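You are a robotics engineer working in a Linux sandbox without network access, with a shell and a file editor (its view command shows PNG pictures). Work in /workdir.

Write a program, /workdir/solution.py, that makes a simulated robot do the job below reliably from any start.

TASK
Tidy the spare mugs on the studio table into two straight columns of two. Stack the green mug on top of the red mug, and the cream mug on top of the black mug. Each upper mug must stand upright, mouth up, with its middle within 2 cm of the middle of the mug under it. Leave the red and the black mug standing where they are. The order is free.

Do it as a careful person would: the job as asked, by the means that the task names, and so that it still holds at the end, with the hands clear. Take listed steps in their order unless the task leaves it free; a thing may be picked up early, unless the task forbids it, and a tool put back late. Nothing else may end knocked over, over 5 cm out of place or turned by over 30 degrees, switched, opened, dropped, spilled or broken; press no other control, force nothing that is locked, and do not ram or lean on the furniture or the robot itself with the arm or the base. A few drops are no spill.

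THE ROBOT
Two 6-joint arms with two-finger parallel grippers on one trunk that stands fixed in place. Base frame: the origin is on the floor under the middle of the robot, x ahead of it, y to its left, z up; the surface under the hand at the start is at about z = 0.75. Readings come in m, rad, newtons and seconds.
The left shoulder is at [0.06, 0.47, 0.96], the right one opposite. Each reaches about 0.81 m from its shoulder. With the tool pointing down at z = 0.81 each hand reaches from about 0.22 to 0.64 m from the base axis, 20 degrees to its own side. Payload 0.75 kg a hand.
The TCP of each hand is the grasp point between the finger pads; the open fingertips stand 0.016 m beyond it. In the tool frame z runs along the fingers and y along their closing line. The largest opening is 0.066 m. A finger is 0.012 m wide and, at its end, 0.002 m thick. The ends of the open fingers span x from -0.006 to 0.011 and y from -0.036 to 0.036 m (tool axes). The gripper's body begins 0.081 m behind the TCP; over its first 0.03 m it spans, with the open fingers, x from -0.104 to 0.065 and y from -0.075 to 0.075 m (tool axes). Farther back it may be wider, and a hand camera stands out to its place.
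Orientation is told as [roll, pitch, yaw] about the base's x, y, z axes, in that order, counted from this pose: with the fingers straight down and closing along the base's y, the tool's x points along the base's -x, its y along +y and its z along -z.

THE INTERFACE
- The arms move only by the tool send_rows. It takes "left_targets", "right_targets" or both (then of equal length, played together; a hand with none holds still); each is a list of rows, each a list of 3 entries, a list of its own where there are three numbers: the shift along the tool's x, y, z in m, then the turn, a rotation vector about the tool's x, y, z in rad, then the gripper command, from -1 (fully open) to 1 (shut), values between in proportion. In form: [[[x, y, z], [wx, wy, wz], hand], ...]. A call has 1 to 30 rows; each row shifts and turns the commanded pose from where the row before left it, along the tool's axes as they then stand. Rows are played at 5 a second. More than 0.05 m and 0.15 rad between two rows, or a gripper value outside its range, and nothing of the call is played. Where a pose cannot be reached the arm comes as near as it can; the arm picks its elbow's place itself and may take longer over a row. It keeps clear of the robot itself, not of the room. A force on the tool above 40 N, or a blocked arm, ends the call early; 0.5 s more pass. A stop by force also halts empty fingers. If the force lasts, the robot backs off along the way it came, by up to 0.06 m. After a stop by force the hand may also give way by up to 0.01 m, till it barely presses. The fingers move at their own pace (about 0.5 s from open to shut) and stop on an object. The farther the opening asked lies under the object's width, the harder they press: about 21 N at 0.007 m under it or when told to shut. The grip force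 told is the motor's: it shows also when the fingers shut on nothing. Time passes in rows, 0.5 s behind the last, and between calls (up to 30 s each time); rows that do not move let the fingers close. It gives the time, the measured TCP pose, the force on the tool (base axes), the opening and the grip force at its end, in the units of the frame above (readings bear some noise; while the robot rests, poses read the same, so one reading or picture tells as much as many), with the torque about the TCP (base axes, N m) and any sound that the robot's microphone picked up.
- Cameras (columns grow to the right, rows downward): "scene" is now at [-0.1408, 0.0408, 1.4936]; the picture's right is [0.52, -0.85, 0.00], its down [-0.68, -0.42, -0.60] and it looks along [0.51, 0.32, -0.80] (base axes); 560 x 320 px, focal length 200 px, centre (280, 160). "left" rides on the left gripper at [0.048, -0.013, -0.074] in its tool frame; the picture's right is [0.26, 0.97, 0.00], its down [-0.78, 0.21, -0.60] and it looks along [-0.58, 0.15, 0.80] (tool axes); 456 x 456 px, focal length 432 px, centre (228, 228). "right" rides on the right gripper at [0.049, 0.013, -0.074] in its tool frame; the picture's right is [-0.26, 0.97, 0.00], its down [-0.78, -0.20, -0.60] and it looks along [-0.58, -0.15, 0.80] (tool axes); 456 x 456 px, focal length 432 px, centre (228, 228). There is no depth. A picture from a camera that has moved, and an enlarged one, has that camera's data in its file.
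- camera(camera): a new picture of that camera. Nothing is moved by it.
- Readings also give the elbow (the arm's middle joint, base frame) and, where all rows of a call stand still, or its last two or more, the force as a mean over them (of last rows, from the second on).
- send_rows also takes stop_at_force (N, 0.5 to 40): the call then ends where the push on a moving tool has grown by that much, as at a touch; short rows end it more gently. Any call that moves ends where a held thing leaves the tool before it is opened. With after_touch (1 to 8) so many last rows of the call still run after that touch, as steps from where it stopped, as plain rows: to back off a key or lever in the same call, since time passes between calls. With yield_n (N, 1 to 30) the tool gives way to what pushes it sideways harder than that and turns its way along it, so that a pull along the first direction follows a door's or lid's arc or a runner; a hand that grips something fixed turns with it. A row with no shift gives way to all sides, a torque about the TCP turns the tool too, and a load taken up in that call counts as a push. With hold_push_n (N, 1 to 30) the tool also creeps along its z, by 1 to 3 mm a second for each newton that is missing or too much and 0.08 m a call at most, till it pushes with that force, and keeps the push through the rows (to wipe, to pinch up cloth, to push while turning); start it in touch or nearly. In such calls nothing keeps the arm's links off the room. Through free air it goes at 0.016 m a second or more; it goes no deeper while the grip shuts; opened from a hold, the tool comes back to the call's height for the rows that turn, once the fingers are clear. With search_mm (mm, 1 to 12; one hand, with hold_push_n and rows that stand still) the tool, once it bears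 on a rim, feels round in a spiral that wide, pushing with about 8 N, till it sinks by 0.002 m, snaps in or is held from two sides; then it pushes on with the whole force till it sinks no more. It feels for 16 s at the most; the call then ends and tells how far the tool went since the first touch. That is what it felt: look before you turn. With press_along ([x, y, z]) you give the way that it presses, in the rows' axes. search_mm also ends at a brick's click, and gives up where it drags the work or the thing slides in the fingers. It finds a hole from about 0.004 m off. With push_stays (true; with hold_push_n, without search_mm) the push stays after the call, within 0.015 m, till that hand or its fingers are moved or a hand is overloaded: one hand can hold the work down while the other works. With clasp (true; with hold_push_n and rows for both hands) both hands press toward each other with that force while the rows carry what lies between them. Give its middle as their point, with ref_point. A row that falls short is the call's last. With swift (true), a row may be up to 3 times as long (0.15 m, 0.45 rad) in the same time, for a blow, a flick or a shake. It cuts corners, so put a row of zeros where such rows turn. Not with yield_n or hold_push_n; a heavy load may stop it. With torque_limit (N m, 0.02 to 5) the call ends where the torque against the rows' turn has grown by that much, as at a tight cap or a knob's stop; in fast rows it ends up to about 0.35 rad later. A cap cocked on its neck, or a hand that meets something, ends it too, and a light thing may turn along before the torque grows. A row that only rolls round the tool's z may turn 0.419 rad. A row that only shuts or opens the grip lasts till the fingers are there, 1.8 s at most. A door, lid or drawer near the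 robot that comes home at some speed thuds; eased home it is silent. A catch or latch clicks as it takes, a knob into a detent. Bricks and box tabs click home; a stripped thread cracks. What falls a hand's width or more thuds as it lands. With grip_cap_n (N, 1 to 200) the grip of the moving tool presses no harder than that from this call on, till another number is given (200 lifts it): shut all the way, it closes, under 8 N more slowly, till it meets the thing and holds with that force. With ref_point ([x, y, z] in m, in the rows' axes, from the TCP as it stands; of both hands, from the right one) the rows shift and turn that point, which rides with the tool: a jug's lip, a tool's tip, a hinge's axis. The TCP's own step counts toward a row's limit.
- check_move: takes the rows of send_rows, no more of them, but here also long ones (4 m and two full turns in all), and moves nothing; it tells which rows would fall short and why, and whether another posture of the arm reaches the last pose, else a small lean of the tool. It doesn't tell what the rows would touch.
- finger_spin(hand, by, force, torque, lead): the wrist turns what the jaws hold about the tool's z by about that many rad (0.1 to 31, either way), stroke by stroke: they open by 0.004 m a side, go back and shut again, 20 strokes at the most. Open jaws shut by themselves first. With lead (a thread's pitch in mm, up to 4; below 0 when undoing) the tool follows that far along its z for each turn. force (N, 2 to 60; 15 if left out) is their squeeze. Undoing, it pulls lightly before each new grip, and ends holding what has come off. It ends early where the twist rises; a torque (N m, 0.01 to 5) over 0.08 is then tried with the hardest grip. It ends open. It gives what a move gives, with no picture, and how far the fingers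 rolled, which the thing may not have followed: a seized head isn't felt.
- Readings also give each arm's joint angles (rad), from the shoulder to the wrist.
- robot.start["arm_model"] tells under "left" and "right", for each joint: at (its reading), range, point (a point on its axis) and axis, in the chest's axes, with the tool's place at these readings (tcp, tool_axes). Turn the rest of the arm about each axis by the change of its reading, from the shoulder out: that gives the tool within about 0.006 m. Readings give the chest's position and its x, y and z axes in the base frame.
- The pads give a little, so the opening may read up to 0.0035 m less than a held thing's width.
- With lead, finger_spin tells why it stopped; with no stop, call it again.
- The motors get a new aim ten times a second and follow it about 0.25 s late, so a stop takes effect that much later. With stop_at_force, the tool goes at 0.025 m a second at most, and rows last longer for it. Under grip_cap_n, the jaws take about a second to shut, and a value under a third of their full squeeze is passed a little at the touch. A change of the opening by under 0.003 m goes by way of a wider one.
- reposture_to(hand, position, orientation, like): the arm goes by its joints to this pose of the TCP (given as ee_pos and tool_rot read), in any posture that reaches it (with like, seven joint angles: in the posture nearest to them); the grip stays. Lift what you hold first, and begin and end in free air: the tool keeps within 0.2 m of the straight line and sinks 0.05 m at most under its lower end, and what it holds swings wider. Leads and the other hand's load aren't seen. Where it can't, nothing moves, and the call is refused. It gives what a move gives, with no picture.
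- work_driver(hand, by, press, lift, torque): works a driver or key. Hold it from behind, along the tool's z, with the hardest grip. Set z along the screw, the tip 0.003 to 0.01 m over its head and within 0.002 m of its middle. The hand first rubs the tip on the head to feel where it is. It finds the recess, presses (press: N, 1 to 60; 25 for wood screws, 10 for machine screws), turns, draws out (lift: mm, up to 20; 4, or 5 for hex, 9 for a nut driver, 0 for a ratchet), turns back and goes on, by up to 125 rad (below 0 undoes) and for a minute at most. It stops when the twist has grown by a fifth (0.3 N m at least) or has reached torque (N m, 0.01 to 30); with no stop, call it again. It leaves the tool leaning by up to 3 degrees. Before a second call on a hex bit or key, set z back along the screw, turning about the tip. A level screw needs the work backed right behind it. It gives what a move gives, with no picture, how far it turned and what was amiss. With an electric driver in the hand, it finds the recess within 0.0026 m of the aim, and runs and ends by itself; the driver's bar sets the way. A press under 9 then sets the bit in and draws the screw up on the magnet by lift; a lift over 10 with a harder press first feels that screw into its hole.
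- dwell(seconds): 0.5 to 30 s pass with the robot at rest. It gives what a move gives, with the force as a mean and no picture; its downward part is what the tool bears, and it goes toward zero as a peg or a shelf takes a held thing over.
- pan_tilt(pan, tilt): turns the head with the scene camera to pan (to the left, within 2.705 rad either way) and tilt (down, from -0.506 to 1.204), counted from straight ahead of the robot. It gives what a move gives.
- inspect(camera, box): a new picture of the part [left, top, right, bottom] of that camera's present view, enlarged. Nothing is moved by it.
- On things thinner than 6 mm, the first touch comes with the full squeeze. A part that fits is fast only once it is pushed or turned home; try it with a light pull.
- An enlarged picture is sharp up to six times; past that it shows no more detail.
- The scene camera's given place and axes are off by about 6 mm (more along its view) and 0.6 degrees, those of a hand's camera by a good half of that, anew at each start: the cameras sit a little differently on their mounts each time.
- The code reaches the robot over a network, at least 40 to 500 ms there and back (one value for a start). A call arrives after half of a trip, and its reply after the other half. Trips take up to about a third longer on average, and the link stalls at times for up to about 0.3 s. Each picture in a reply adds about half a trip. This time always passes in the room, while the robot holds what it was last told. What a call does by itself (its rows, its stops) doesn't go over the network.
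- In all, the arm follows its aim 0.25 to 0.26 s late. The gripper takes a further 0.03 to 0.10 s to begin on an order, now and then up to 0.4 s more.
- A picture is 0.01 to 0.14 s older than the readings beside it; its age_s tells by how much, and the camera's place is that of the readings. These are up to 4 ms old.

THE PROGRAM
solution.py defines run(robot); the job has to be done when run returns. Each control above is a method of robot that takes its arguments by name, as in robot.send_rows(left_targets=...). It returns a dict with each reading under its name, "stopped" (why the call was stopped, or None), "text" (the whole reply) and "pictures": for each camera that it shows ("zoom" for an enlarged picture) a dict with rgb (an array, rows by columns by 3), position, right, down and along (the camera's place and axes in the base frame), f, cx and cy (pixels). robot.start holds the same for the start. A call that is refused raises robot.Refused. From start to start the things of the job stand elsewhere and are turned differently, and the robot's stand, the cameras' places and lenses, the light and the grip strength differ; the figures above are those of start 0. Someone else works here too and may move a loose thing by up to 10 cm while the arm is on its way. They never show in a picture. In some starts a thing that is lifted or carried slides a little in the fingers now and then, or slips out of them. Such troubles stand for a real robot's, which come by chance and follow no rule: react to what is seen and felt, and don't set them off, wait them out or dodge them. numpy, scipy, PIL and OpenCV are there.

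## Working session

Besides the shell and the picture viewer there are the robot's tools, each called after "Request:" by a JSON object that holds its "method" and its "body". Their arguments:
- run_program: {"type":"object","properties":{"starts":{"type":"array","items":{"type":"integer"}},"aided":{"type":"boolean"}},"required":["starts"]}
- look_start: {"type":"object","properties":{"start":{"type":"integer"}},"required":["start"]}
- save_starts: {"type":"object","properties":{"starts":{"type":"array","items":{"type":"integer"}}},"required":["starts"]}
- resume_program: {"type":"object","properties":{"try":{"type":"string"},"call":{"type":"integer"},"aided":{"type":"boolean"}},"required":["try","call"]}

Start 0 reads:
clock: 0.0
left_ee_pos: [0.384, 0.2472, 1.0466]
left_tool_rot: [0.007, 0.007, -0.002]
left_wrist_force: [-0.5, 0.7, -0.1]
left_ft_torque: [-0.05, 0.0, 0.0]
left_gripper_width: 0.066
left_grip_force: 0.1
left_joint angles: [0.602, 0.12, 0.0, 1.464, 0.0, 1.567, 0.6]
left_elbow: [0.1407, 0.4168, 1.2487]
right_ee_pos: [0.2874, -0.0393, 1.0662]
right_tool_rot: [-0.012, 0.005, 0.0]
right_wrist_force: [0.5, -1.0, -0.4]
right_ft_torque: [0.08, 0.01, 0.02]
right_gripper_width: 0.0661
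right_grip_force: 0.2
right_joint angles: [1.086, 0.513, 0.0, 0.81, 0.0, 1.833, 1.084]
right_elbow: [0.1512, -0.2946, 1.1923]
chest position: [-0.0002, -0.0001, 0.9599]
chest axes: [[1.0, -0.0002, 0.0], [0.0002, 1.0, 0.0], [0.0, 0.0, 1.0]]
head pan, tilt: [0.553, 0.925]
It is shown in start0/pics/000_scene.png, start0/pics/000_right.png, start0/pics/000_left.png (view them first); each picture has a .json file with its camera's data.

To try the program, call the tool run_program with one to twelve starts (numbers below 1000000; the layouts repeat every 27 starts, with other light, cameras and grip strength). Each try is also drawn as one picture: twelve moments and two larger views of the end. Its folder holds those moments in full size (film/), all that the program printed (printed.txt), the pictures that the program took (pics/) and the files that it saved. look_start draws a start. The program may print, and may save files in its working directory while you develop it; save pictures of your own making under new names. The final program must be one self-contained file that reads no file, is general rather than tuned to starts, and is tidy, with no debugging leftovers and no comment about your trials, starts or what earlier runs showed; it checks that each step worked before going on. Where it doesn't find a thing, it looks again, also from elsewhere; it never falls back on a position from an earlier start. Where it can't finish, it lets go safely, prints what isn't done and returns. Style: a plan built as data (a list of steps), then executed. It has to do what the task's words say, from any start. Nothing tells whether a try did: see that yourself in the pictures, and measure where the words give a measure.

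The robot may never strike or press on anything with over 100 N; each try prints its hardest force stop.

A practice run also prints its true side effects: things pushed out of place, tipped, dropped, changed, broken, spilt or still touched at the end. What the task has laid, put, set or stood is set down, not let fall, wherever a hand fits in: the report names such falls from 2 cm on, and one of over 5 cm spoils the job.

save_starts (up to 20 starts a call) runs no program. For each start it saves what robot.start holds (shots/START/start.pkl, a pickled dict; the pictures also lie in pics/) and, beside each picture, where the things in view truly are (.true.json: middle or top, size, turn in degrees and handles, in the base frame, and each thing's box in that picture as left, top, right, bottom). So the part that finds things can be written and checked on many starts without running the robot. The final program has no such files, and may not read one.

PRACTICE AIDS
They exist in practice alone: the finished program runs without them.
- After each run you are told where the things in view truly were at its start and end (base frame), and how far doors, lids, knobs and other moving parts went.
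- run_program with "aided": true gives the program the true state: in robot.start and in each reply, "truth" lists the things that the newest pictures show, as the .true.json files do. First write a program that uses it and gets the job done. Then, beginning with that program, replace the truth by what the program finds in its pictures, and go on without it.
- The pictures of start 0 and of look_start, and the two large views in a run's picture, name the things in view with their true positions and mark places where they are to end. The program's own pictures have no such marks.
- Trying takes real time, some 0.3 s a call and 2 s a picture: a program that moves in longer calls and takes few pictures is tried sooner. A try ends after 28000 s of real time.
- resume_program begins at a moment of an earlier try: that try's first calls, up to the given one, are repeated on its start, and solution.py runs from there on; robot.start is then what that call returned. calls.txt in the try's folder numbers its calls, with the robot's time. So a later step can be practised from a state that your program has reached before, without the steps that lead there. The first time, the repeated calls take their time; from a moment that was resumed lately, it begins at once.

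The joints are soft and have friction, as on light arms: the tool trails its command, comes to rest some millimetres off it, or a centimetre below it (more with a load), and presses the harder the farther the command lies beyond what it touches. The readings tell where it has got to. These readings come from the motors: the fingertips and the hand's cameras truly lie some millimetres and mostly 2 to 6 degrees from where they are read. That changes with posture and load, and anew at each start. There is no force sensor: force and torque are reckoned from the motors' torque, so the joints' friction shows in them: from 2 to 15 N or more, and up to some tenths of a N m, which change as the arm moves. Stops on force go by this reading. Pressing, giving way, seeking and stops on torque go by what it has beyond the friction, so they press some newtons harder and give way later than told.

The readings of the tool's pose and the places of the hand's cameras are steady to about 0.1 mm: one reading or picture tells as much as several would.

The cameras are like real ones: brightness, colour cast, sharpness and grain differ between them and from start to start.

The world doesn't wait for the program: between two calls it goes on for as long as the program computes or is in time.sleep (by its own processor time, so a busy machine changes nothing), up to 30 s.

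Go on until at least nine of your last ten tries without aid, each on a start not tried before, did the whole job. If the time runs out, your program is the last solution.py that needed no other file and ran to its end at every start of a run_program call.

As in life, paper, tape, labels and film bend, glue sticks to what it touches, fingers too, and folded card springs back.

```bash
cd /workdir; ls -laR . | head -50; cat start0/pics/*.json; nproc; free -g; python3 -V
```

```text
.:
total 16
drwxr-xr-x  4 agent agent 4096 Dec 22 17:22 .
drwxr-xr-x 22 root  root  4096 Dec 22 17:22 ..
drwxr-xr-x  2 agent agent 4096 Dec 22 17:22 pics
drwxr-xr-x  3 agent agent 4096 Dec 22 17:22 start0

./pics:
total 8
drwxr-xr-x 2 agent agent 4096 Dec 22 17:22 .
drwxr-xr-x 4 agent agent 4096 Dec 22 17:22 ..

./start0:
total 12
drwxr-xr-x 3 agent agent 4096 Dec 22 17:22 .
drwxr-xr-x 4 agent agent 4096 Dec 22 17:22 ..
drwxr-xr-x 2 agent agent 4096 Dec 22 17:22 pics

./start0/pics:
total 844
drwxr-xr-x 2 agent agent   4096 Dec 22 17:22 .
drwxr-xr-x 3 agent agent   4096 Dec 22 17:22 ..
-rw-r--r-- 1 agent agent    194 Jan  1  1970 000_left.json
-rw-r--r-- 1 agent agent 274363 Jan  1  1970 000_left.png
-rw-r--r-- 1 agent agent    200 Jan  1  1970 000_right.json
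-rw-r--r-- 1 agent agent 296471 Jan  1  1970 000_right.png
-rw-r--r-- 1 agent agent    198 Jan  1  1970 000_scene.json
-rw-r--r-- 1 agent agent 269410 Jan  1  1970 000_scene.png
{"position": [0.3353, 0.2341, 1.1199], "right": [-0.255, 0.967, 0.0066], "down": [0.78, 0.2016, 0.5923], "along": [0.5714, 0.1561, -0.8057], "f": 432.1, "cx": 228.0, "cy": 228.0, "age_s": 0.019}{"position": [0.2402, -0.0248, 1.1405], "right": [0.2554, 0.9668, -0.0144], "down": [0.779, -0.1968, 0.5954], "along": [0.5728, -0.1633, -0.8033], "f": 432.1, "cx": 228.0, "cy": 228.0, "age_s": 0.028}{"position": [-0.1408, 0.0408, 1.4936], "right": [0.5246, -0.8514, 0.0], "down": [-0.6795, -0.4187, -0.6024], "along": [0.5129, 0.316, -0.7982], "f": 200.4, "cx": 280.0, "cy": 160.0, "age_s": 0.028}2
               total        used        free      shared  buff/cache   available
Mem:               3           0           3           0           0           3
Swap:              0           0           0
Python 3.13.15
```

View /workdir/start0/pics/000_scene.png

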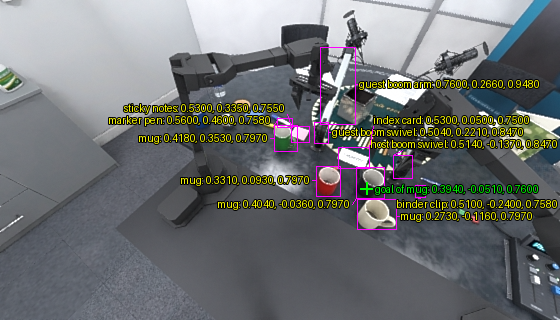

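View /workdir/start0/pics/000_right.png

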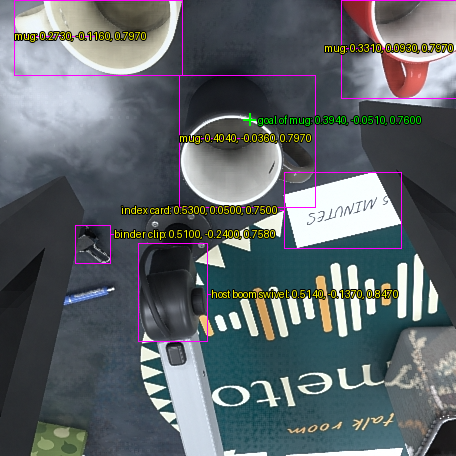

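View /workdir/start0/pics/000_left.png

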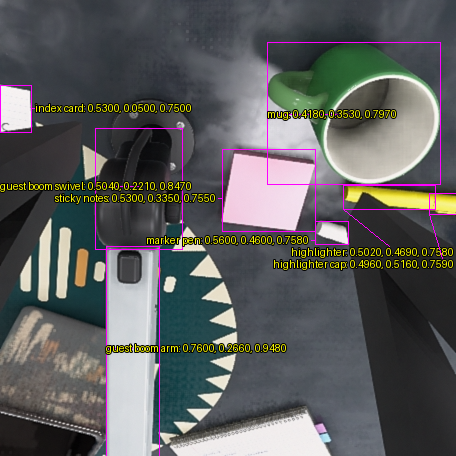

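Request:
{"method": "save_starts", "body": {"starts": [0,1,2,3,4,5,6,7,8,9,10,11,12,13,14,15,16,17,18,19]}}

```text
shots/0: start.pkl, pics/000_scene.true.json, pics/000_right.true.json, pics/000_left.true.json
shots/1: start.pkl, pics/000_scene.true.json, pics/000_right.true.json, pics/000_left.true.json
shots/2: start.pkl, pics/000_scene.true.json, pics/000_right.true.json, pics/000_left.true.json
shots/3: start.pkl, pics/000_scene.true.json, pics/000_right.true.json, pics/000_left.true.json
shots/4: start.pkl, pics/000_scene.true.json, pics/000_right.true.json, pics/000_left.true.json
shots/5: start.pkl, pics/000_scene.true.json, pics/000_right.true.json, pics/000_left.true.json
shots/6: start.pkl, pics/000_scene.true.json, pics/000_right.true.json, pics/000_left.true.json
shots/7: start.pkl, pics/000_scene.true.json, pics/000_right.true.json, pics/000_left.true.json
shots/8: start.pkl, pics/000_scene.true.json, pics/000_right.true.json, pics/000_left.true.json
shots/9: start.pkl, pics/000_scene.true.json, pics/000_right.true.json, pics/000_left.true.json
shots/10: start.pkl, pics/000_scene.true.json, pics/000_right.true.json, pics/000_left.true.json
shots/11: start.pkl, pics/000_scene.true.json, pics/000_right.true.json, pics/000_left.true.json
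shots/12: start.pkl, pics/000_scene.true.json, pics/000_right.true.json, pics/000_left.true.json
shots/13: start.pkl, pics/000_scene.true.json, pics/000_right.true.json, pics/000_left.true.json
shots/14: start.pkl, pics/000_scene.true.json, pics/000_right.true.json, pics/000_left.true.json
shots/15: start.pkl, pics/000_scene.true.json, pics/000_right.true.json, pics/000_left.true.json
shots/16: start.pkl, pics/000_scene.true.json, pics/000_right.true.json, pics/000_left.true.json
shots/17: start.pkl, pics/000_scene.true.json, pics/000_right.true.json, pics/000_left.true.json
shots/18: start.pkl, pics/000_scene.true.json, pics/000_right.true.json, pics/000_left.true.json
shots/19: start.pkl, pics/000_scene.true.json, pics/000_right.true.json, pics/000_left.true.json
```

Request:
{"method": "save_starts", "body": {"starts": [20,21,22,23,24,25,26,27,28,29,30,31,32,33,34,35,36,37,38,39]}}

```text
shots/20: start.pkl, pics/000_scene.true.json, pics/000_right.true.json, pics/000_left.true.json
shots/21: start.pkl, pics/000_scene.true.json, pics/000_right.true.json, pics/000_left.true.json
shots/22: start.pkl, pics/000_scene.true.json, pics/000_right.true.json, pics/000_left.true.json
shots/23: start.pkl, pics/000_scene.true.json, pics/000_right.true.json, pics/000_left.true.json
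shots/24: start.pkl, pics/000_scene.true.json, pics/000_right.true.json, pics/000_left.true.json
shots/25: start.pkl, pics/000_scene.true.json, pics/000_right.true.json, pics/000_left.true.json
shots/26: start.pkl, pics/000_scene.true.json, pics/000_right.true.json, pics/000_left.true.json
shots/27: start.pkl, pics/000_scene.true.json, pics/000_right.true.json, pics/000_left.true.json
shots/28: start.pkl, pics/000_scene.true.json, pics/000_right.true.json, pics/000_left.true.json
shots/29: start.pkl, pics/000_scene.true.json, pics/000_right.true.json, pics/000_left.true.json
shots/30: start.pkl, pics/000_scene.true.json, pics/000_right.true.json, pics/000_left.true.json
shots/31: start.pkl, pics/000_scene.true.json, pics/000_right.true.json, pics/000_left.true.json
shots/32: start.pkl, pics/000_scene.true.json, pics/000_right.true.json, pics/000_left.true.json
shots/33: start.pkl, pics/000_scene.true.json, pics/000_right.true.json, pics/000_left.true.json
shots/34: start.pkl, pics/000_scene.true.json, pics/000_right.true.json, pics/000_left.true.json
shots/35: start.pkl, pics/000_scene.true.json, pics/000_right.true.json, pics/000_left.true.json
shots/36: start.pkl, pics/000_scene.true.json, pics/000_right.true.json, pics/000_left.true.json
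shots/37: start.pkl, pics/000_scene.true.json, pics/000_right.true.json, pics/000_left.true.json
shots/38: start.pkl, pics/000_scene.true.json, pics/000_right.true.json, pics/000_left.true.json
shots/39: start.pkl, pics/000_scene.true.json, pics/000_right.true.json, pics/000_left.true.json
```

```bash
cd /workdir; cat shots/0/pics/000_scene.true.json; echo; python3 -c "
import pickle
s=pickle.load(open('shots/0/start.pkl','rb'))
for k,v in s.items():
    if k=='pictures':
        for c,p in v.items(): print(c,{a:(b if a!='rgb' else b.shape) for a,b in p.items()})
    else: print(repr(k),':',v)
"; pip list 2>/dev/null
```

```text
{"time_s": 0.0, "things": [{"name": "mug", "centre": [0.418, 0.353, 0.797], "size": [0.116, 0.078, 0.095], "yaw": -90.0, "tilt": 0, "foot_top_z": [0.75, 0.845], "handles": [[0.418, 0.299, 0.805]], "box": [274, 125, 297, 151]}, {"name": "mug", "centre": [0.331, 0.093, 0.797], "size": [0.116, 0.078, 0.095], "yaw": -6.0, "tilt": 0, "foot_top_z": [0.75, 0.845], "handles": [[0.384, 0.088, 0.805]], "box": [316, 166, 340, 196]}, {"name": "mug", "centre": [0.273, -0.116, 0.797], "size": [0.116, 0.078, 0.095], "yaw": -90.0, "tilt": 0, "foot_top_z": [0.75, 0.845], "handles": [[0.273, -0.17, 0.805]], "box": [357, 199, 396, 229]}, {"name": "mug", "centre": [0.404, -0.036, 0.797], "size": [0.116, 0.078, 0.095], "yaw": 57.0, "tilt": 0, "foot_top_z": [0.75, 0.845], "handles": [[0.433, 0.009, 0.805]], "box": [356, 167, 384, 198]}, {"name": "guest boom swivel", "centre": [0.504, 0.221, 0.847], "moves": "turns", "axis": [0.0, 0.0, 1.0], "pivot": [0.505, 0.22, 0.75], "now": -0.0, "shut_open": [0.0, 40.0], "box": [314, 122, 328, 143]}, {"name": "host boom swivel", "centre": [0.514, -0.137, 0.847], "moves": "turns", "axis": [0.0, 0.0, 1.0], "pivot": [0.515, -0.138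, 0.75], "now": -0.0, "shut_open": [0.0, 40.0], "box": [393, 155, 412, 178]}, {"name": "sticky notes", "centre": [0.53, 0.335, 0.755], "size": [0.076, 0.076, 0.01], "yaw": -84.0, "tilt": 0, "foot_top_z": [0.75, 0.76], "box": [291, 126, 309, 142]}, {"name": "highlighter", "centre": [0.502, 0.469, 0.758], "size": [0.016, 0.016, 0.12], "yaw": 8.0, "tilt": 90, "foot_top_z": [0.747, 0.769]}, {"name": "index card", "centre": [0.53, 0.05, 0.75], "corners": [[0.571, -0.012, 0.75], [0.565, 0.115, 0.75], [0.489, 0.111, 0.75], [0.495, -0.016, 0.75]], "top_z": 0.75, "own_corners": [[0.489, 0.111, 0.75], [0.495, -0.016, 0.75], [0.571, -0.012, 0.75], [0.565, 0.115, 0.75]], "lies_open": 1.0, "box": [338, 147, 369, 168]}, {"name": "guest boom arm", "centre": [0.76, 0.266, 0.948], "handles": [[0.785, 0.269, 0.957]], "moves": "turns", "axis": [0.17, -0.99, 0.0], "pivot": [0.505, 0.22, 0.861], "now": -0.0, "shut_open": [0.0, 45.0], "box": [320, 47, 355, 124]}, {"name": "marker pen", "centre": [0.56, 0.46, 0.758], "size": [0.016, 0.016, 0.12], "yaw": -5.0, "tilt": 90, "foot_top_z": [0.747, 0.769], "box": [277, 118, 292, 127]}, {"name": "highlighter cap", "centre": [0.496, 0.516, 0.759], "size": [0.018, 0.016, 0.042], "yaw": 8.0, "tilt": 90, "foot_top_z": [0.748, 0.77]}, {"name": "binder clip", "centre": [0.51, -0.24, 0.758], "size": [0.032, 0.053, 0.017], "yaw": -70.0, "tilt": 0, "foot_top_z": [0.75, 0.767], "box": [415, 185, 425, 197]}]}
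'stopped' : None
'text' : clock: 0.0
left_ee_pos: [0.384, 0.2472, 1.0466]
left_tool_rot: [0.007, 0.007, -0.002]
left_wrist_force: [-0.5, 0.7, -0.1]
left_ft_torque: [-0.05, 0.0, 0.0]
left_gripper_width: 0.066
left_grip_force: 0.1
left_joint angles: [0.602, 0.12, 0.0, 1.464, 0.0, 1.567, 0.6]
left_elbow: [0.1407, 0.4168, 1.2487]
right_ee_pos: [0.2874, -0.0393, 1.0662]
right_tool_rot: [-0.012, 0.005, 0.0]
right_wrist_force: [0.5, -1.0, -0.4]
right_ft_torque: [0.08, 0.01, 0.02]
right_gripper_width: 0.0661
right_grip_force: 0.2
right_joint angles: [1.086, 0.513, 0.0, 0.81, 0.0, 1.833, 1.084]
right_elbow: [0.1512, -0.2946, 1.1923]
chest position: [-0.0002, -0.0001, 0.9599]
chest axes: [[1.0, -0.0002, 0.0], [0.0002, 1.0, 0.0], [0.0, 0.0, 1.0]]
head pan, tilt: [0.553, 0.925]
'clock' : 0.0
'left_ee_pos' : [0.384, 0.2472, 1.0466]
'left_tool_rot' : [0.007, 0.007, -0.002]
'left_wrist_force' : [-0.5, 0.7, -0.1]
'left_ft_torque' : [-0.05, 0.0, 0.0]
'left_gripper_width' : 0.066
'left_grip_force' : 0.1
'left_joint angles' : [0.602, 0.12, 0.0, 1.464, 0.0, 1.567, 0.6]
'left_elbow' : [0.1407, 0.4168, 1.2487]
'right_ee_pos' : [0.2874, -0.0393, 1.0662]
'right_tool_rot' : [-0.012, 0.005, 0.0]
'right_wrist_force' : [0.5, -1.0, -0.4]
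'right_ft_torque' : [0.08, 0.01, 0.02]
'right_gripper_width' : 0.0661
'right_grip_force' : 0.2
'right_joint angles' : [1.086, 0.513, 0.0, 0.81, 0.0, 1.833, 1.084]
'right_elbow' : [0.1512, -0.2946, 1.1923]
'chest position' : [-0.0002, -0.0001, 0.9599]
'chest axes' : [[1.0, -0.0002, 0.0], [0.0002, 1.0, 0.0], [0.0, 0.0, 1.0]]
'head pan, tilt' : [0.553, 0.925]
scene {'position': array([-0.1408,  0.0408,  1.4936]), 'right': array([ 0.5246, -0.8514,  0.    ]), 'down': array([-0.6795, -0.4187, -0.6024]), 'along': array([ 0.5129,  0.316 , -0.7982]), 'f': 200.4, 'cx': 280.0, 'cy': 160.0, 'age_s': 0.028, 'rgb': (320, 560, 3)}
right {'position': array([ 0.2402, -0.0248,  1.1405]), 'right': array([ 0.2554,  0.9668, -0.0144]), 'down': array([ 0.779 , -0.1968,  0.5954]), 'along': array([ 0.5728, -0.1633, -0.8033]), 'f': 432.1, 'cx': 228.0, 'cy': 228.0, 'age_s': 0.028, 'rgb': (456, 456, 3)}
left {'position': array([0.3353, 0.2341, 1.1199]), 'right': array([-0.255 ,  0.967 ,  0.0066]), 'down': array([0.78  , 0.2016, 0.5923]), 'along': array([ 0.5714,  0.1561, -0.8057]), 'f': 432.1, 'cx': 228.0, 'cy': 228.0, 'age_s': 0.019, 'rgb': (456, 456, 3)}
'arm_model' : {'left': {'at': [0.60214, 0.12078, 0.00017, 1.46503, -0.00052, 1.56661, 0.60074], 'range': [[-3.05433, 3.05433], [-1.81514, 1.22173], [0.0, 0.0], [0.03491, 3.10669], [-3.05433, 3.05433], [-1.8326, 2.19911], [-3.05433, 3.05433]], 'point': [[0.06, 0.47, -0.048], [0.06, 0.47, 0.0], [0.06, 0.47, 0.0], [0.1385, 0.416, 0.2906], [0.3033, 0.3028, 0.2876], [0.3857, 0.2461, 0.2861], [0.3848, 0.2468, 0.1814]], 'axis': [[0.0, 0.0, -1.0], [0.5664, 0.8241, 0.0], [0.0, 0.0, 0.0], [0.5664, 0.8241, 0.0], [-0.824, 0.5664, 0.015], [0.5664, 0.8241, 0.0006], [0.0085, -0.0066, 0.9999]], 'slides': [False, False, False, False, False, False, False], 'tcp':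 [0.3841, 0.2474, 0.0864], 'tool_axes': [[-1.0, 0.0007, 0.0077], [0.0007, 1.0, 0.0066], [-0.0077, 0.0066, -0.9999]]}, 'right': {'at': [1.08507, 0.51295, 0.0, 0.80983, 0.00017, 1.8326, 1.08333], 'range': [[-3.05433, 3.05433], [-1.81514, 1.22173], [0.0, 0.0], [0.03491, 3.10669], [-3.05433, 3.05433], [-1.8326, 2.19911], [-3.05433, 3.05433]], 'point': [[0.06, -0.47, -0.0481], [0.06, -0.47, 0.0], [0.06, -0.47, 0.0], [0.153, -0.2939, 0.2322], [0.2435, -0.1225, 0.2812], [0.2887, -0.0367, 0.3058], [0.288, -0.038, 0.2011]], 'axis': [[0.0, 0.0, 1.0], [-0.8843, 0.4669, 0.0], [0.0, 0.0, 0.0], [-0.8843, 0.4669, 0.0], [0.4526, 0.8573, 0.2454], [-0.8843, 0.4668, 0.0002], [-0.0067, -0.0122, -0.9999]], 'slides': [False, False, False, False, False, False, False], 'tcp': [0.2875, -0.0392, 0.1061], 'tool_axes': [[-1.0, -0.0009, 0.0059], [-0.0009, 0.9999, -0.0121], [-0.0059, -0.0122, -0.9999]]}}
```

```bash
cd /workdir; python3 -c "
import pickle,json,numpy as np
for i in range(40):
    s=pickle.load(open(f'shots/{i}/start.pkl','rb'))
    th={}
    for c in ['scene','left','right']:
        for t in json.load(open(f'shots/{i}/pics/000_{c}.true.json'))['things']:
            th[(t['name'],tuple(t['centre']))]=t
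    m=[t for t in th.values() if t['name']=='mug']
    print(i,'L',s['left_ee_pos'],'R',s['right_ee_pos'],s['head pan, tilt'], s['chest position'])
    print('    ',[(t['centre'],t['yaw']) for t in m], set(tuple(t['size']) for t in m))
    print('    ',[(t['name'],t['centre']) for t in th.values() if 'swivel' in t['name']])
"; python3 -c "import scipy, cv2, numpy, PIL; print(scipy.__version__, cv2.__version__, numpy.__version__, PIL.__version__)"; python3 -c "import matplotlib" ; python3 -c "import torch"; python3 -c "import sklearn"
```

```text
0 L [0.384, 0.2472, 1.0466] R [0.2874, -0.0393, 1.0662] [0.553, 0.925] [-0.0002, -0.0001, 0.9599]
     [([0.418, 0.353, 0.797], -90.0), ([0.331, 0.093, 0.797], -6.0), ([0.273, -0.116, 0.797], -90.0), ([0.404, -0.036, 0.797], 57.0)] {(0.116, 0.078, 0.095)}
     [('guest boom swivel', [0.504, 0.221, 0.847]), ('host boom swivel', [0.514, -0.137, 0.847])]
1 L [0.3278, 0.1339, 1.0211] R [0.346, -0.2351, 1.0676] [-0.234, 1.023] [0.0001, -0.0001, 0.9599]
     [([0.344, 0.164, 0.797], -90.0), ([0.236, 0.062, 0.797], -107.0), ([0.37, -0.298, 0.797], -90.0), ([0.325, -0.099, 0.797], 63.0)] {(0.116, 0.078, 0.095)}
     [('guest boom swivel', [0.454, 0.171, 0.847]), ('host boom swivel', [0.464, -0.187, 0.847])]
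2 L [0.32, 0.1522, 1.0213] R [0.2748, -0.0925, 1.0797] [-0.051, 0.81] [-0.0001, -0.0002, 0.96]
     [([0.387, 0.394, 0.797], -90.0), ([0.315, 0.174, 0.797], 114.0), ([0.323, -0.36, 0.797], -90.0), ([0.351, -0.083, 0.797], 159.0)] {(0.116, 0.078, 0.095)}
     [('guest boom swivel', [0.504, 0.221, 0.847]), ('host boom swivel', [0.514, -0.137, 0.847])]
3 L [0.3475, 0.2337, 1.0609] R [0.2848, -0.0556, 1.0861] [-0.098, 0.888] [0.0001, 0.0001, 0.9602]
     [([0.389, 0.298, 0.797], -90.0), ([0.284, 0.144, 0.797], 153.0), ([0.294, -0.179, 0.797], -90.0), ([0.295, 0.002, 0.797], 82.0)] {(0.116, 0.078, 0.095)}
     [('guest boom swivel', [0.504, 0.221, 0.847]), ('host boom swivel', [0.514, -0.137, 0.847])]
4 L [0.3358, 0.1136, 1.0203] R [0.3723, -0.2543, 1.0506] [-0.021, 0.822] [0.0001, 0.0001, 0.96]
     [([0.412, 0.257, 0.797], -90.0), ([0.391, 0.081, 0.797], 32.0), ([0.41, -0.363, 0.797], -90.0), ([0.266, -0.136, 0.797], 153.0)] {(0.116, 0.078, 0.095)}
     [('host boom swivel', [0.514, -0.187, 0.847]), ('guest boom swivel', [0.504, 0.171, 0.847])]
5 L [0.2811, 0.2159, 1.128] R [0.2845, -0.0564, 1.0746] [-0.197, 0.859] [0.0002, 0.0002, 0.96]
     [([0.301, 0.241, 0.797], -90.0), ([0.29, 0.086, 0.797], -13.0), ([0.23, -0.115, 0.797], -90.0), ([0.335, -0.041, 0.797], 92.0)] {(0.116, 0.078, 0.095)}
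     [('host boom swivel', [0.464, -0.137, 0.847]), ('guest boom swivel', [0.454, 0.221, 0.847])]
6 L [0.311, 0.1691, 1.1079] R [0.3417, -0.0926, 1.0198] [0.143, 0.834] [0.0, 0.0001, 0.96]
     [([0.298, 0.37, 0.797], -90.0), ([0.364, 0.08, 0.797], -111.0), ([0.338, -0.263, 0.797], -90.0), ([0.365, -0.091, 0.797], 55.0)] {(0.116, 0.078, 0.095)}
     [('host boom swivel', [0.464, -0.187, 0.847]), ('guest boom swivel', [0.454, 0.171, 0.847])]
7 L [0.3256, 0.2632, 1.0568] R [0.3373, -0.1069, 1.0202] [-0.283, 0.901] [0.0002, 0.0, 0.96]
     [([0.417, 0.252, 0.797], -90.0), ([0.28, 0.187, 0.797], 164.0), ([0.289, -0.219, 0.797], -90.0), ([0.439, 0.027, 0.797], -15.0)] {(0.116, 0.078, 0.095)}
     [('host boom swivel', [0.564, -0.087, 0.847]), ('guest boom swivel', [0.554, 0.271, 0.847])]
8 L [0.3189, 0.1536, 1.0212] R [0.3234, -0.1447, 1.0656] [0.201, 0.852] [0.0001, 0.0001, 0.9599]
     [([0.46, 0.258, 0.797], -90.0), ([0.467, 0.103, 0.797], -76.0), ([0.286, -0.218, 0.797], -90.0), ([0.41, -0.096, 0.797], 179.0)] {(0.116, 0.078, 0.095)}
     [('guest boom swivel', [0.554, 0.171, 0.847]), ('host boom swivel', [0.564, -0.187, 0.847])]
9 L [0.3328, 0.1212, 1.02] R [0.3754, -0.1846, 1.021] [0.049, 0.852] [-0.0001, 0.0001, 0.9602]
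     [([0.301, 0.316, 0.797], -90.0), ([0.364, 0.128, 0.797], -131.0), ([0.353, -0.308, 0.797], -90.0), ([0.261, -0.127, 0.797], 179.0)] {(0.116, 0.078, 0.095)}
     [('host boom swivel', [0.464, -0.137, 0.847]), ('guest boom swivel', [0.454, 0.221, 0.847])]
10 L [0.3465, 0.0747, 1.0195] R [0.2954, -0.1959, 1.1064] [-0.024, 0.953] [0.0003, -0.0, 0.96]
     [([0.381, 0.208, 0.797], -90.0), ([0.267, 0.065, 0.797], -96.0), ([0.265, -0.321, 0.797], -90.0), ([0.322, -0.121, 0.797], 163.0)] {(0.116, 0.078, 0.095)}
     [('guest boom swivel', [0.454, 0.171, 0.847]), ('host boom swivel', [0.464, -0.187, 0.847])]
11 L [0.3202, 0.152, 1.0692] R [0.2777, -0.0827, 1.0505] [-0.038, 0.885] [0.0, 0.0001, 0.9601]
     [([0.425, 0.283, 0.797], -90.0), ([0.274, 0.097, 0.797], -147.0), ([0.284, -0.27, 0.797], -90.0), ([0.28, -0.074, 0.797], 28.0)] {(0.116, 0.078, 0.095)}
     [('guest boom swivel', [0.504, 0.171, 0.847]), ('host boom swivel', [0.514, -0.187, 0.847])]
12 L [0.366, 0.2027, 1.0449] R [0.3163, -0.1605, 1.0953] [-0.07, 0.836] [-0.0, 0.0, 0.96]
     [([0.358, 0.278, 0.797], -90.0), ([0.289, 0.127, 0.797], 88.0), ([0.255, -0.325, 0.797], -90.0), ([0.327, -0.067, 0.797], 114.0)] {(0.116, 0.078, 0.095)}
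     [('guest boom swivel', [0.454, 0.221, 0.847]), ('host boom swivel', [0.464, -0.137, 0.847])]
13 L [0.2634, 0.1234, 1.0919] R [0.3442, -0.0828, 1.0196] [-0.227, 1.03] [-0.0001, 0.0001, 0.96]
     [([0.315, 0.359, 0.797], -90.0), ([0.264, 0.107, 0.797], 158.0), ([0.278, -0.333, 0.797], -90.0), ([0.244, -0.041, 0.797], -11.0)] {(0.116, 0.078, 0.095)}
     [('host boom swivel', [0.464, -0.137, 0.847]), ('guest boom swivel', [0.454, 0.221, 0.847])]
14 L [0.2821, 0.0664, 1.0596] R [0.3242, -0.2637, 1.1022] [0.131, 1.141] [-0.0001, 0.0001, 0.96]
     [([0.289, 0.208, 0.797], -90.0), ([0.339, -0.042, 0.797], 161.0), ([0.231, -0.255, 0.797], -90.0), ([0.345, -0.191, 0.797], -110.0)] {(0.116, 0.078, 0.095)}
     [('guest boom swivel', [0.454, 0.121, 0.847]), ('host boom swivel', [0.464, -0.237, 0.847])]
15 L [0.3378, 0.1065, 1.0208] R [0.3106, -0.17, 1.0566] [0.112, 0.867] [0.0001, -0.0, 0.9598]
     [([0.304, 0.232, 0.797], -90.0), ([0.272, 0.067, 0.797], 127.0), ([0.306, -0.292, 0.797], -90.0), ([0.305, -0.163, 0.797], 6.0)] {(0.116, 0.078, 0.095)}
     [('guest boom swivel', [0.454, 0.171, 0.847]), ('host boom swivel', [0.464, -0.187, 0.847])]
16 L [0.2803, 0.0739, 1.0681] R [0.3391, -0.2452, 1.0991] [-0.288, 0.806] [0.0001, 0.0001, 0.9599]
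     [([0.427, 0.263, 0.797], -90.0), ([0.28, -0.002, 0.797], 41.0), ([0.375, -0.288, 0.797], -90.0), ([0.364, -0.144, 0.797], 97.0)] {(0.116, 0.078, 0.095)}
     [('host boom swivel', [0.514, -0.237, 0.847]), ('guest boom swivel', [0.504, 0.121, 0.847])]
17 L [0.3225, 0.1464, 1.0211] R [0.2673, -0.1127, 1.0642] [-0.019, 0.916] [-0.0, 0.0, 0.96]
     [([0.363, 0.353, 0.797], -90.0), ([0.328, 0.071, 0.797], 30.0), ([0.321, -0.226, 0.797], -90.0), ([0.361, -0.093, 0.797], -161.0)] {(0.116, 0.078, 0.095)}
     [('guest boom swivel', [0.454, 0.171, 0.847]), ('host boom swivel', [0.464, -0.187, 0.847])]
18 L [0.2895, 0.0218, 1.0497] R [0.2808, -0.2165, 1.1431] [-0.464, 1.079] [0.0001, -0.0001, 0.96]
     [([0.367, 0.14, 0.797], -90.0), ([0.251, 0.013, 0.797], -166.0), ([0.245, -0.382, 0.797], -90.0), ([0.351, -0.164, 0.797], -113.0)] {(0.116, 0.078, 0.095)}
     [('guest boom swivel', [0.454, 0.121, 0.847]), ('host boom swivel', [0.464, -0.237, 0.847])]
19 L [0.3654, 0.3105, 1.0512] R [0.3526, -0.0313, 1.0189] [0.326, 1.1] [0.0, 0.0001, 0.96]
     [([0.344, 0.405, 0.797], -90.0), ([0.303, 0.176, 0.797], -98.0), ([0.413, -0.192, 0.797], -90.0), ([0.405, -0.029, 0.797], -43.0)] {(0.116, 0.078, 0.095)}
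     [('host boom swivel', [0.514, -0.137, 0.847]), ('guest boom swivel', [0.504, 0.221, 0.847])]
20 L [0.2796, 0.0775, 1.0628] R [0.2711, -0.1036, 1.0875] [-0.185, 1.176] [0.0, 0.0001, 0.9601]
     [([0.279, 0.272, 0.797], -90.0), ([0.365, 0.067, 0.797], 150.0), ([0.29, -0.282, 0.797], -90.0), ([0.235, -0.12, 0.797], 96.0)] {(0.116, 0.078, 0.095)}
     [('guest boom swivel', [0.454, 0.171, 0.847]), ('host boom swivel', [0.464, -0.187, 0.847])]
21 L [0.2873, 0.0383, 1.0608] R [0.3123, -0.1672, 1.0478] [-0.068, 1.04] [-0.0001, 0.0001, 0.96]
     [([0.37, 0.259, 0.797], -90.0), ([0.389, -0.029, 0.797], -83.0), ([0.433, -0.394, 0.797], -90.0), ([0.313, -0.155, 0.797], 171.0)] {(0.116, 0.078, 0.095)}
     [('host boom swivel', [0.514, -0.187, 0.847]), ('guest boom swivel', [0.504, 0.171, 0.847])]
22 L [0.3325, 0.1235, 1.0543] R [0.322, -0.1475, 1.0219] [-0.23, 0.829] [0.0, -0.0001, 0.9599]
     [([0.566, 0.311, 0.797], -90.0), ([0.442, 0.145, 0.797], 155.0), ([0.541, -0.312, 0.797], -90.0), ([0.506, -0.074, 0.797], 83.0)] {(0.116, 0.078, 0.095)}
     [('host boom swivel', [0.714, -0.137, 0.847]), ('guest boom swivel', [0.704, 0.221, 0.847])]
23 L [0.3504, 0.05, 1.0201] R [0.4103, -0.4086, 1.104] [-0.393, 0.979] [-0.0002, 0.0001, 0.9601]
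     [([0.337, 0.211, 0.797], -90.0), ([0.267, -0.016, 0.797], 143.0), ([0.302, -0.437, 0.797], -90.0), ([0.399, -0.167, 0.797], 17.0)] {(0.116, 0.078, 0.095)}
     [('guest boom swivel', [0.504, 0.121, 0.847]), ('host boom swivel', [0.514, -0.237, 0.847])]
24 L [0.3025, 0.1845, 1.1123] R [0.2863, -0.0449, 1.0586] [0.113, 0.88] [0.0002, 0.0, 0.96]
     [([0.445, 0.281, 0.797], -90.0), ([0.454, 0.143, 0.797], -26.0), ([0.388, -0.16, 0.797], -90.0), ([0.43, 0.004, 0.797], -177.0)] {(0.116, 0.078, 0.095)}
     [('host boom swivel', [0.614, -0.137, 0.847]), ('guest boom swivel', [0.604, 0.221, 0.847])]
25 L [0.3153, 0.1621, 1.0717] R [0.3241, -0.1436, 1.0545] [-0.026, 0.948] [0.0001, -0.0001, 0.9601]
     [([0.34, 0.272, 0.797], -90.0), ([0.315, 0.107, 0.797], -166.0), ([0.273, -0.339, 0.797], -90.0), ([0.267, -0.071, 0.797], -64.0)] {(0.116, 0.078, 0.095)}
     [('host boom swivel', [0.514, -0.187, 0.847]), ('guest boom swivel', [0.504, 0.171, 0.847])]
26 L [0.329, 0.1304, 1.0209] R [0.3187, -0.1539, 1.0568] [0.171, 1.126] [-0.0, 0.0, 0.9601]
     [([0.315, 0.259, 0.797], -90.0), ([0.357, 0.106, 0.797], 33.0), ([0.283, -0.328, 0.797], -90.0), ([0.333, -0.096, 0.797], 4.0)] {(0.116, 0.078, 0.095)}
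     [('guest boom swivel', [0.454, 0.221, 0.847]), ('host boom swivel', [0.464, -0.137, 0.847])]
27 L [0.3511, 0.2283, 1.0706] R [0.3472, -0.0698, 1.0202] [0.075, 1.141] [-0.0001, 0.0, 0.9602]
     [([0.418, 0.353, 0.797], -90.0), ([0.331, 0.093, 0.797], -6.0), ([0.273, -0.116, 0.797], -90.0), ([0.404, -0.036, 0.797], 57.0)] {(0.116, 0.078, 0.095)}
     [('host boom swivel', [0.514, -0.137, 0.847]), ('guest boom swivel', [0.504, 0.221, 0.847])]
28 L [0.3296, 0.1299, 1.0207] R [0.3005, -0.1884, 1.1333] [-0.045, 1.126] [-0.0, 0.0001, 0.9601]
     [([0.344, 0.164, 0.797], -90.0), ([0.236, 0.062, 0.797], -107.0), ([0.37, -0.298, 0.797], -90.0), ([0.325, -0.099, 0.797], 63.0)] {(0.116, 0.078, 0.095)}
     [('guest boom swivel', [0.454, 0.171, 0.847]), ('host boom swivel', [0.464, -0.187, 0.847])]
29 L [0.3105, 0.1709, 1.0679] R [0.2765, -0.0876, 1.0521] [0.12, 1.131] [0.0, -0.0002, 0.9599]
     [([0.387, 0.394, 0.797], -90.0), ([0.315, 0.174, 0.797], 114.0), ([0.323, -0.36, 0.797], -90.0), ([0.351, -0.084, 0.797], 159.0)] {(0.116, 0.078, 0.095)}
     [('guest boom swivel', [0.504, 0.221, 0.847]), ('host boom swivel', [0.514, -0.137, 0.847])]
30 L [0.2976, 0.1929, 1.1065] R [0.2851, -0.0522, 1.0475] [0.0, 1.152] [0.0, -0.0, 0.9601]
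     [([0.389, 0.298, 0.797], -90.0), ([0.284, 0.144, 0.797], 153.0), ([0.294, -0.179, 0.797], -90.0), ([0.295, 0.002, 0.797], 82.0)] {(0.116, 0.078, 0.095)}
     [('host boom swivel', [0.514, -0.137, 0.847]), ('guest boom swivel', [0.504, 0.221, 0.847])]
31 L [0.2773, 0.0863, 1.0506] R [0.3234, -0.1424, 1.0568] [-0.042, 1.112] [-0.0, -0.0001, 0.9601]
     [([0.412, 0.257, 0.797], -90.0), ([0.391, 0.081, 0.797], 32.0), ([0.41, -0.363, 0.797], -90.0), ([0.266, -0.136, 0.797], 153.0)] {(0.116, 0.078, 0.095)}
     [('host boom swivel', [0.514, -0.187, 0.847]), ('guest boom swivel', [0.504, 0.171, 0.847])]
32 L [0.3438, 0.2392, 1.0885] R [0.2779, -0.0821, 1.0908] [-0.25, 0.84] [-0.0001, -0.0, 0.9599]
     [([0.301, 0.241, 0.797], -90.0), ([0.29, 0.086, 0.797], -13.0), ([0.23, -0.115, 0.797], -90.0), ([0.335, -0.041, 0.797], 92.0)] {(0.116, 0.078, 0.095)}
     [('guest boom swivel', [0.454, 0.221, 0.847]), ('host boom swivel', [0.464, -0.137, 0.847])]
33 L [0.2621, 0.1239, 1.0728] R [0.3309, -0.1257, 1.0428] [-0.059, 1.0] [-0.0001, 0.0, 0.9601]
     [([0.298, 0.37, 0.797], -90.0), ([0.364, 0.08, 0.797], -111.0), ([0.338, -0.263, 0.797], -90.0), ([0.365, -0.091, 0.797], 55.0)] {(0.116, 0.078, 0.095)}
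     [('host boom swivel', [0.464, -0.187, 0.847]), ('guest boom swivel', [0.454, 0.171, 0.847])]
34 L [0.395, 0.2852, 1.0516] R [0.2868, -0.0429, 1.0758] [-0.07, 1.063] [-0.0001, 0.0001, 0.96]
     [([0.417, 0.252, 0.797], -90.0), ([0.28, 0.187, 0.797], 164.0), ([0.289, -0.219, 0.797], -90.0), ([0.439, 0.027, 0.797], -15.0)] {(0.116, 0.078, 0.095)}
     [('guest boom swivel', [0.554, 0.271, 0.847]), ('host boom swivel', [0.564, -0.087, 0.847])]
35 L [0.3276, 0.1334, 1.021] R [0.2806, -0.0738, 1.088] [-0.134, 0.977] [-0.0003, 0.0, 0.9599]
     [([0.46, 0.258, 0.797], -90.0), ([0.467, 0.103, 0.797], -76.0), ([0.286, -0.218, 0.797], -90.0), ([0.41, -0.096, 0.797], 179.0)] {(0.116, 0.078, 0.095)}
     [('guest boom swivel', [0.554, 0.171, 0.847]), ('host boom swivel', [0.564, -0.187, 0.847])]
36 L [0.3616, 0.2104, 1.021] R [0.2656, -0.1167, 1.0703] [0.079, 1.068] [-0.0001, -0.0, 0.9599]
     [([0.301, 0.316, 0.797], -90.0), ([0.364, 0.128, 0.797], -131.0), ([0.353, -0.308, 0.797], -90.0), ([0.261, -0.127, 0.797], 178.0)] {(0.116, 0.078, 0.095)}
     [('guest boom swivel', [0.454, 0.221, 0.847]), ('host boom swivel', [0.464, -0.137, 0.847])]
37 L [0.3436, 0.0866, 1.0198] R [0.3155, -0.1606, 1.0924] [-0.054, 0.904] [-0.0, 0.0001, 0.9601]
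     [([0.381, 0.208, 0.797], -90.0), ([0.267, 0.065, 0.797], -96.0), ([0.265, -0.321, 0.797], -90.0), ([0.322, -0.121, 0.797], 163.0)] {(0.116, 0.078, 0.095)}
     [('guest boom swivel', [0.454, 0.171, 0.847]), ('host boom swivel', [0.464, -0.187, 0.847])]
38 L [0.3168, 0.1587, 1.0769] R [0.3408, -0.0954, 1.0201] [-0.291, 1.049] [-0.0001, -0.0002, 0.96]
     [([0.425, 0.283, 0.797], -90.0), ([0.274, 0.097, 0.797], -147.0), ([0.284, -0.27, 0.797], -90.0), ([0.28, -0.073, 0.797], 29.0)] {(0.116, 0.078, 0.095)}
     [('host boom swivel', [0.514, -0.187, 0.847]), ('guest boom swivel', [0.504, 0.171, 0.847])]
39 L [0.3354, 0.1132, 1.0407] R [0.3264, -0.1368, 1.0571] [-0.187, 0.927] [-0.0, -0.0, 0.9602]
     [([0.358, 0.278, 0.797], -90.0), ([0.289, 0.127, 0.797], 88.0), ([0.255, -0.325, 0.797], -90.0), ([0.327, -0.067, 0.797], 114.0)] {(0.116, 0.078, 0.095)}
     [('guest boom swivel', [0.454, 0.221, 0.847]), ('host boom swivel', [0.464, -0.137, 0.847])]
1.16.1 4.12.0 2.3.5 12.3.0Traceback (most recent call last):
  File "<string>", line 1, in <module>
    import matplotlib
ModuleNotFoundError: No module named 'matplotlib'
Traceback (most recent call last):
  File "<string>", line 1, in <module>
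    import torch
ModuleNotFoundError: No module named 'torch'
Traceback (most recent call last):
  File "<string>", line 1, in <module>
    import sklearn
ModuleNotFoundError: No module named 'sklearn'
```

```bash
cd /workdir; mkdir -p view; python3 -c "
import pickle,numpy as np
from PIL import Image, ImageDraw
for k in range(3):
    im=Image.new('RGB',(560*3,320*3))
    for j in range(9):
        i=k*9+j
        s=pickle.load(open(f'shots/{i}/start.pkl','rb'))
        a=Image.fromarray(s['pictures']['scene']['rgb']); ImageDraw.Draw(a).text((5,5),str(i),fill='red')
        im.paste(a,(560*(j%3),320*(j//3)))
    im.save(f'view/sheet{k}.png')
"
```

```text
(no output)
```

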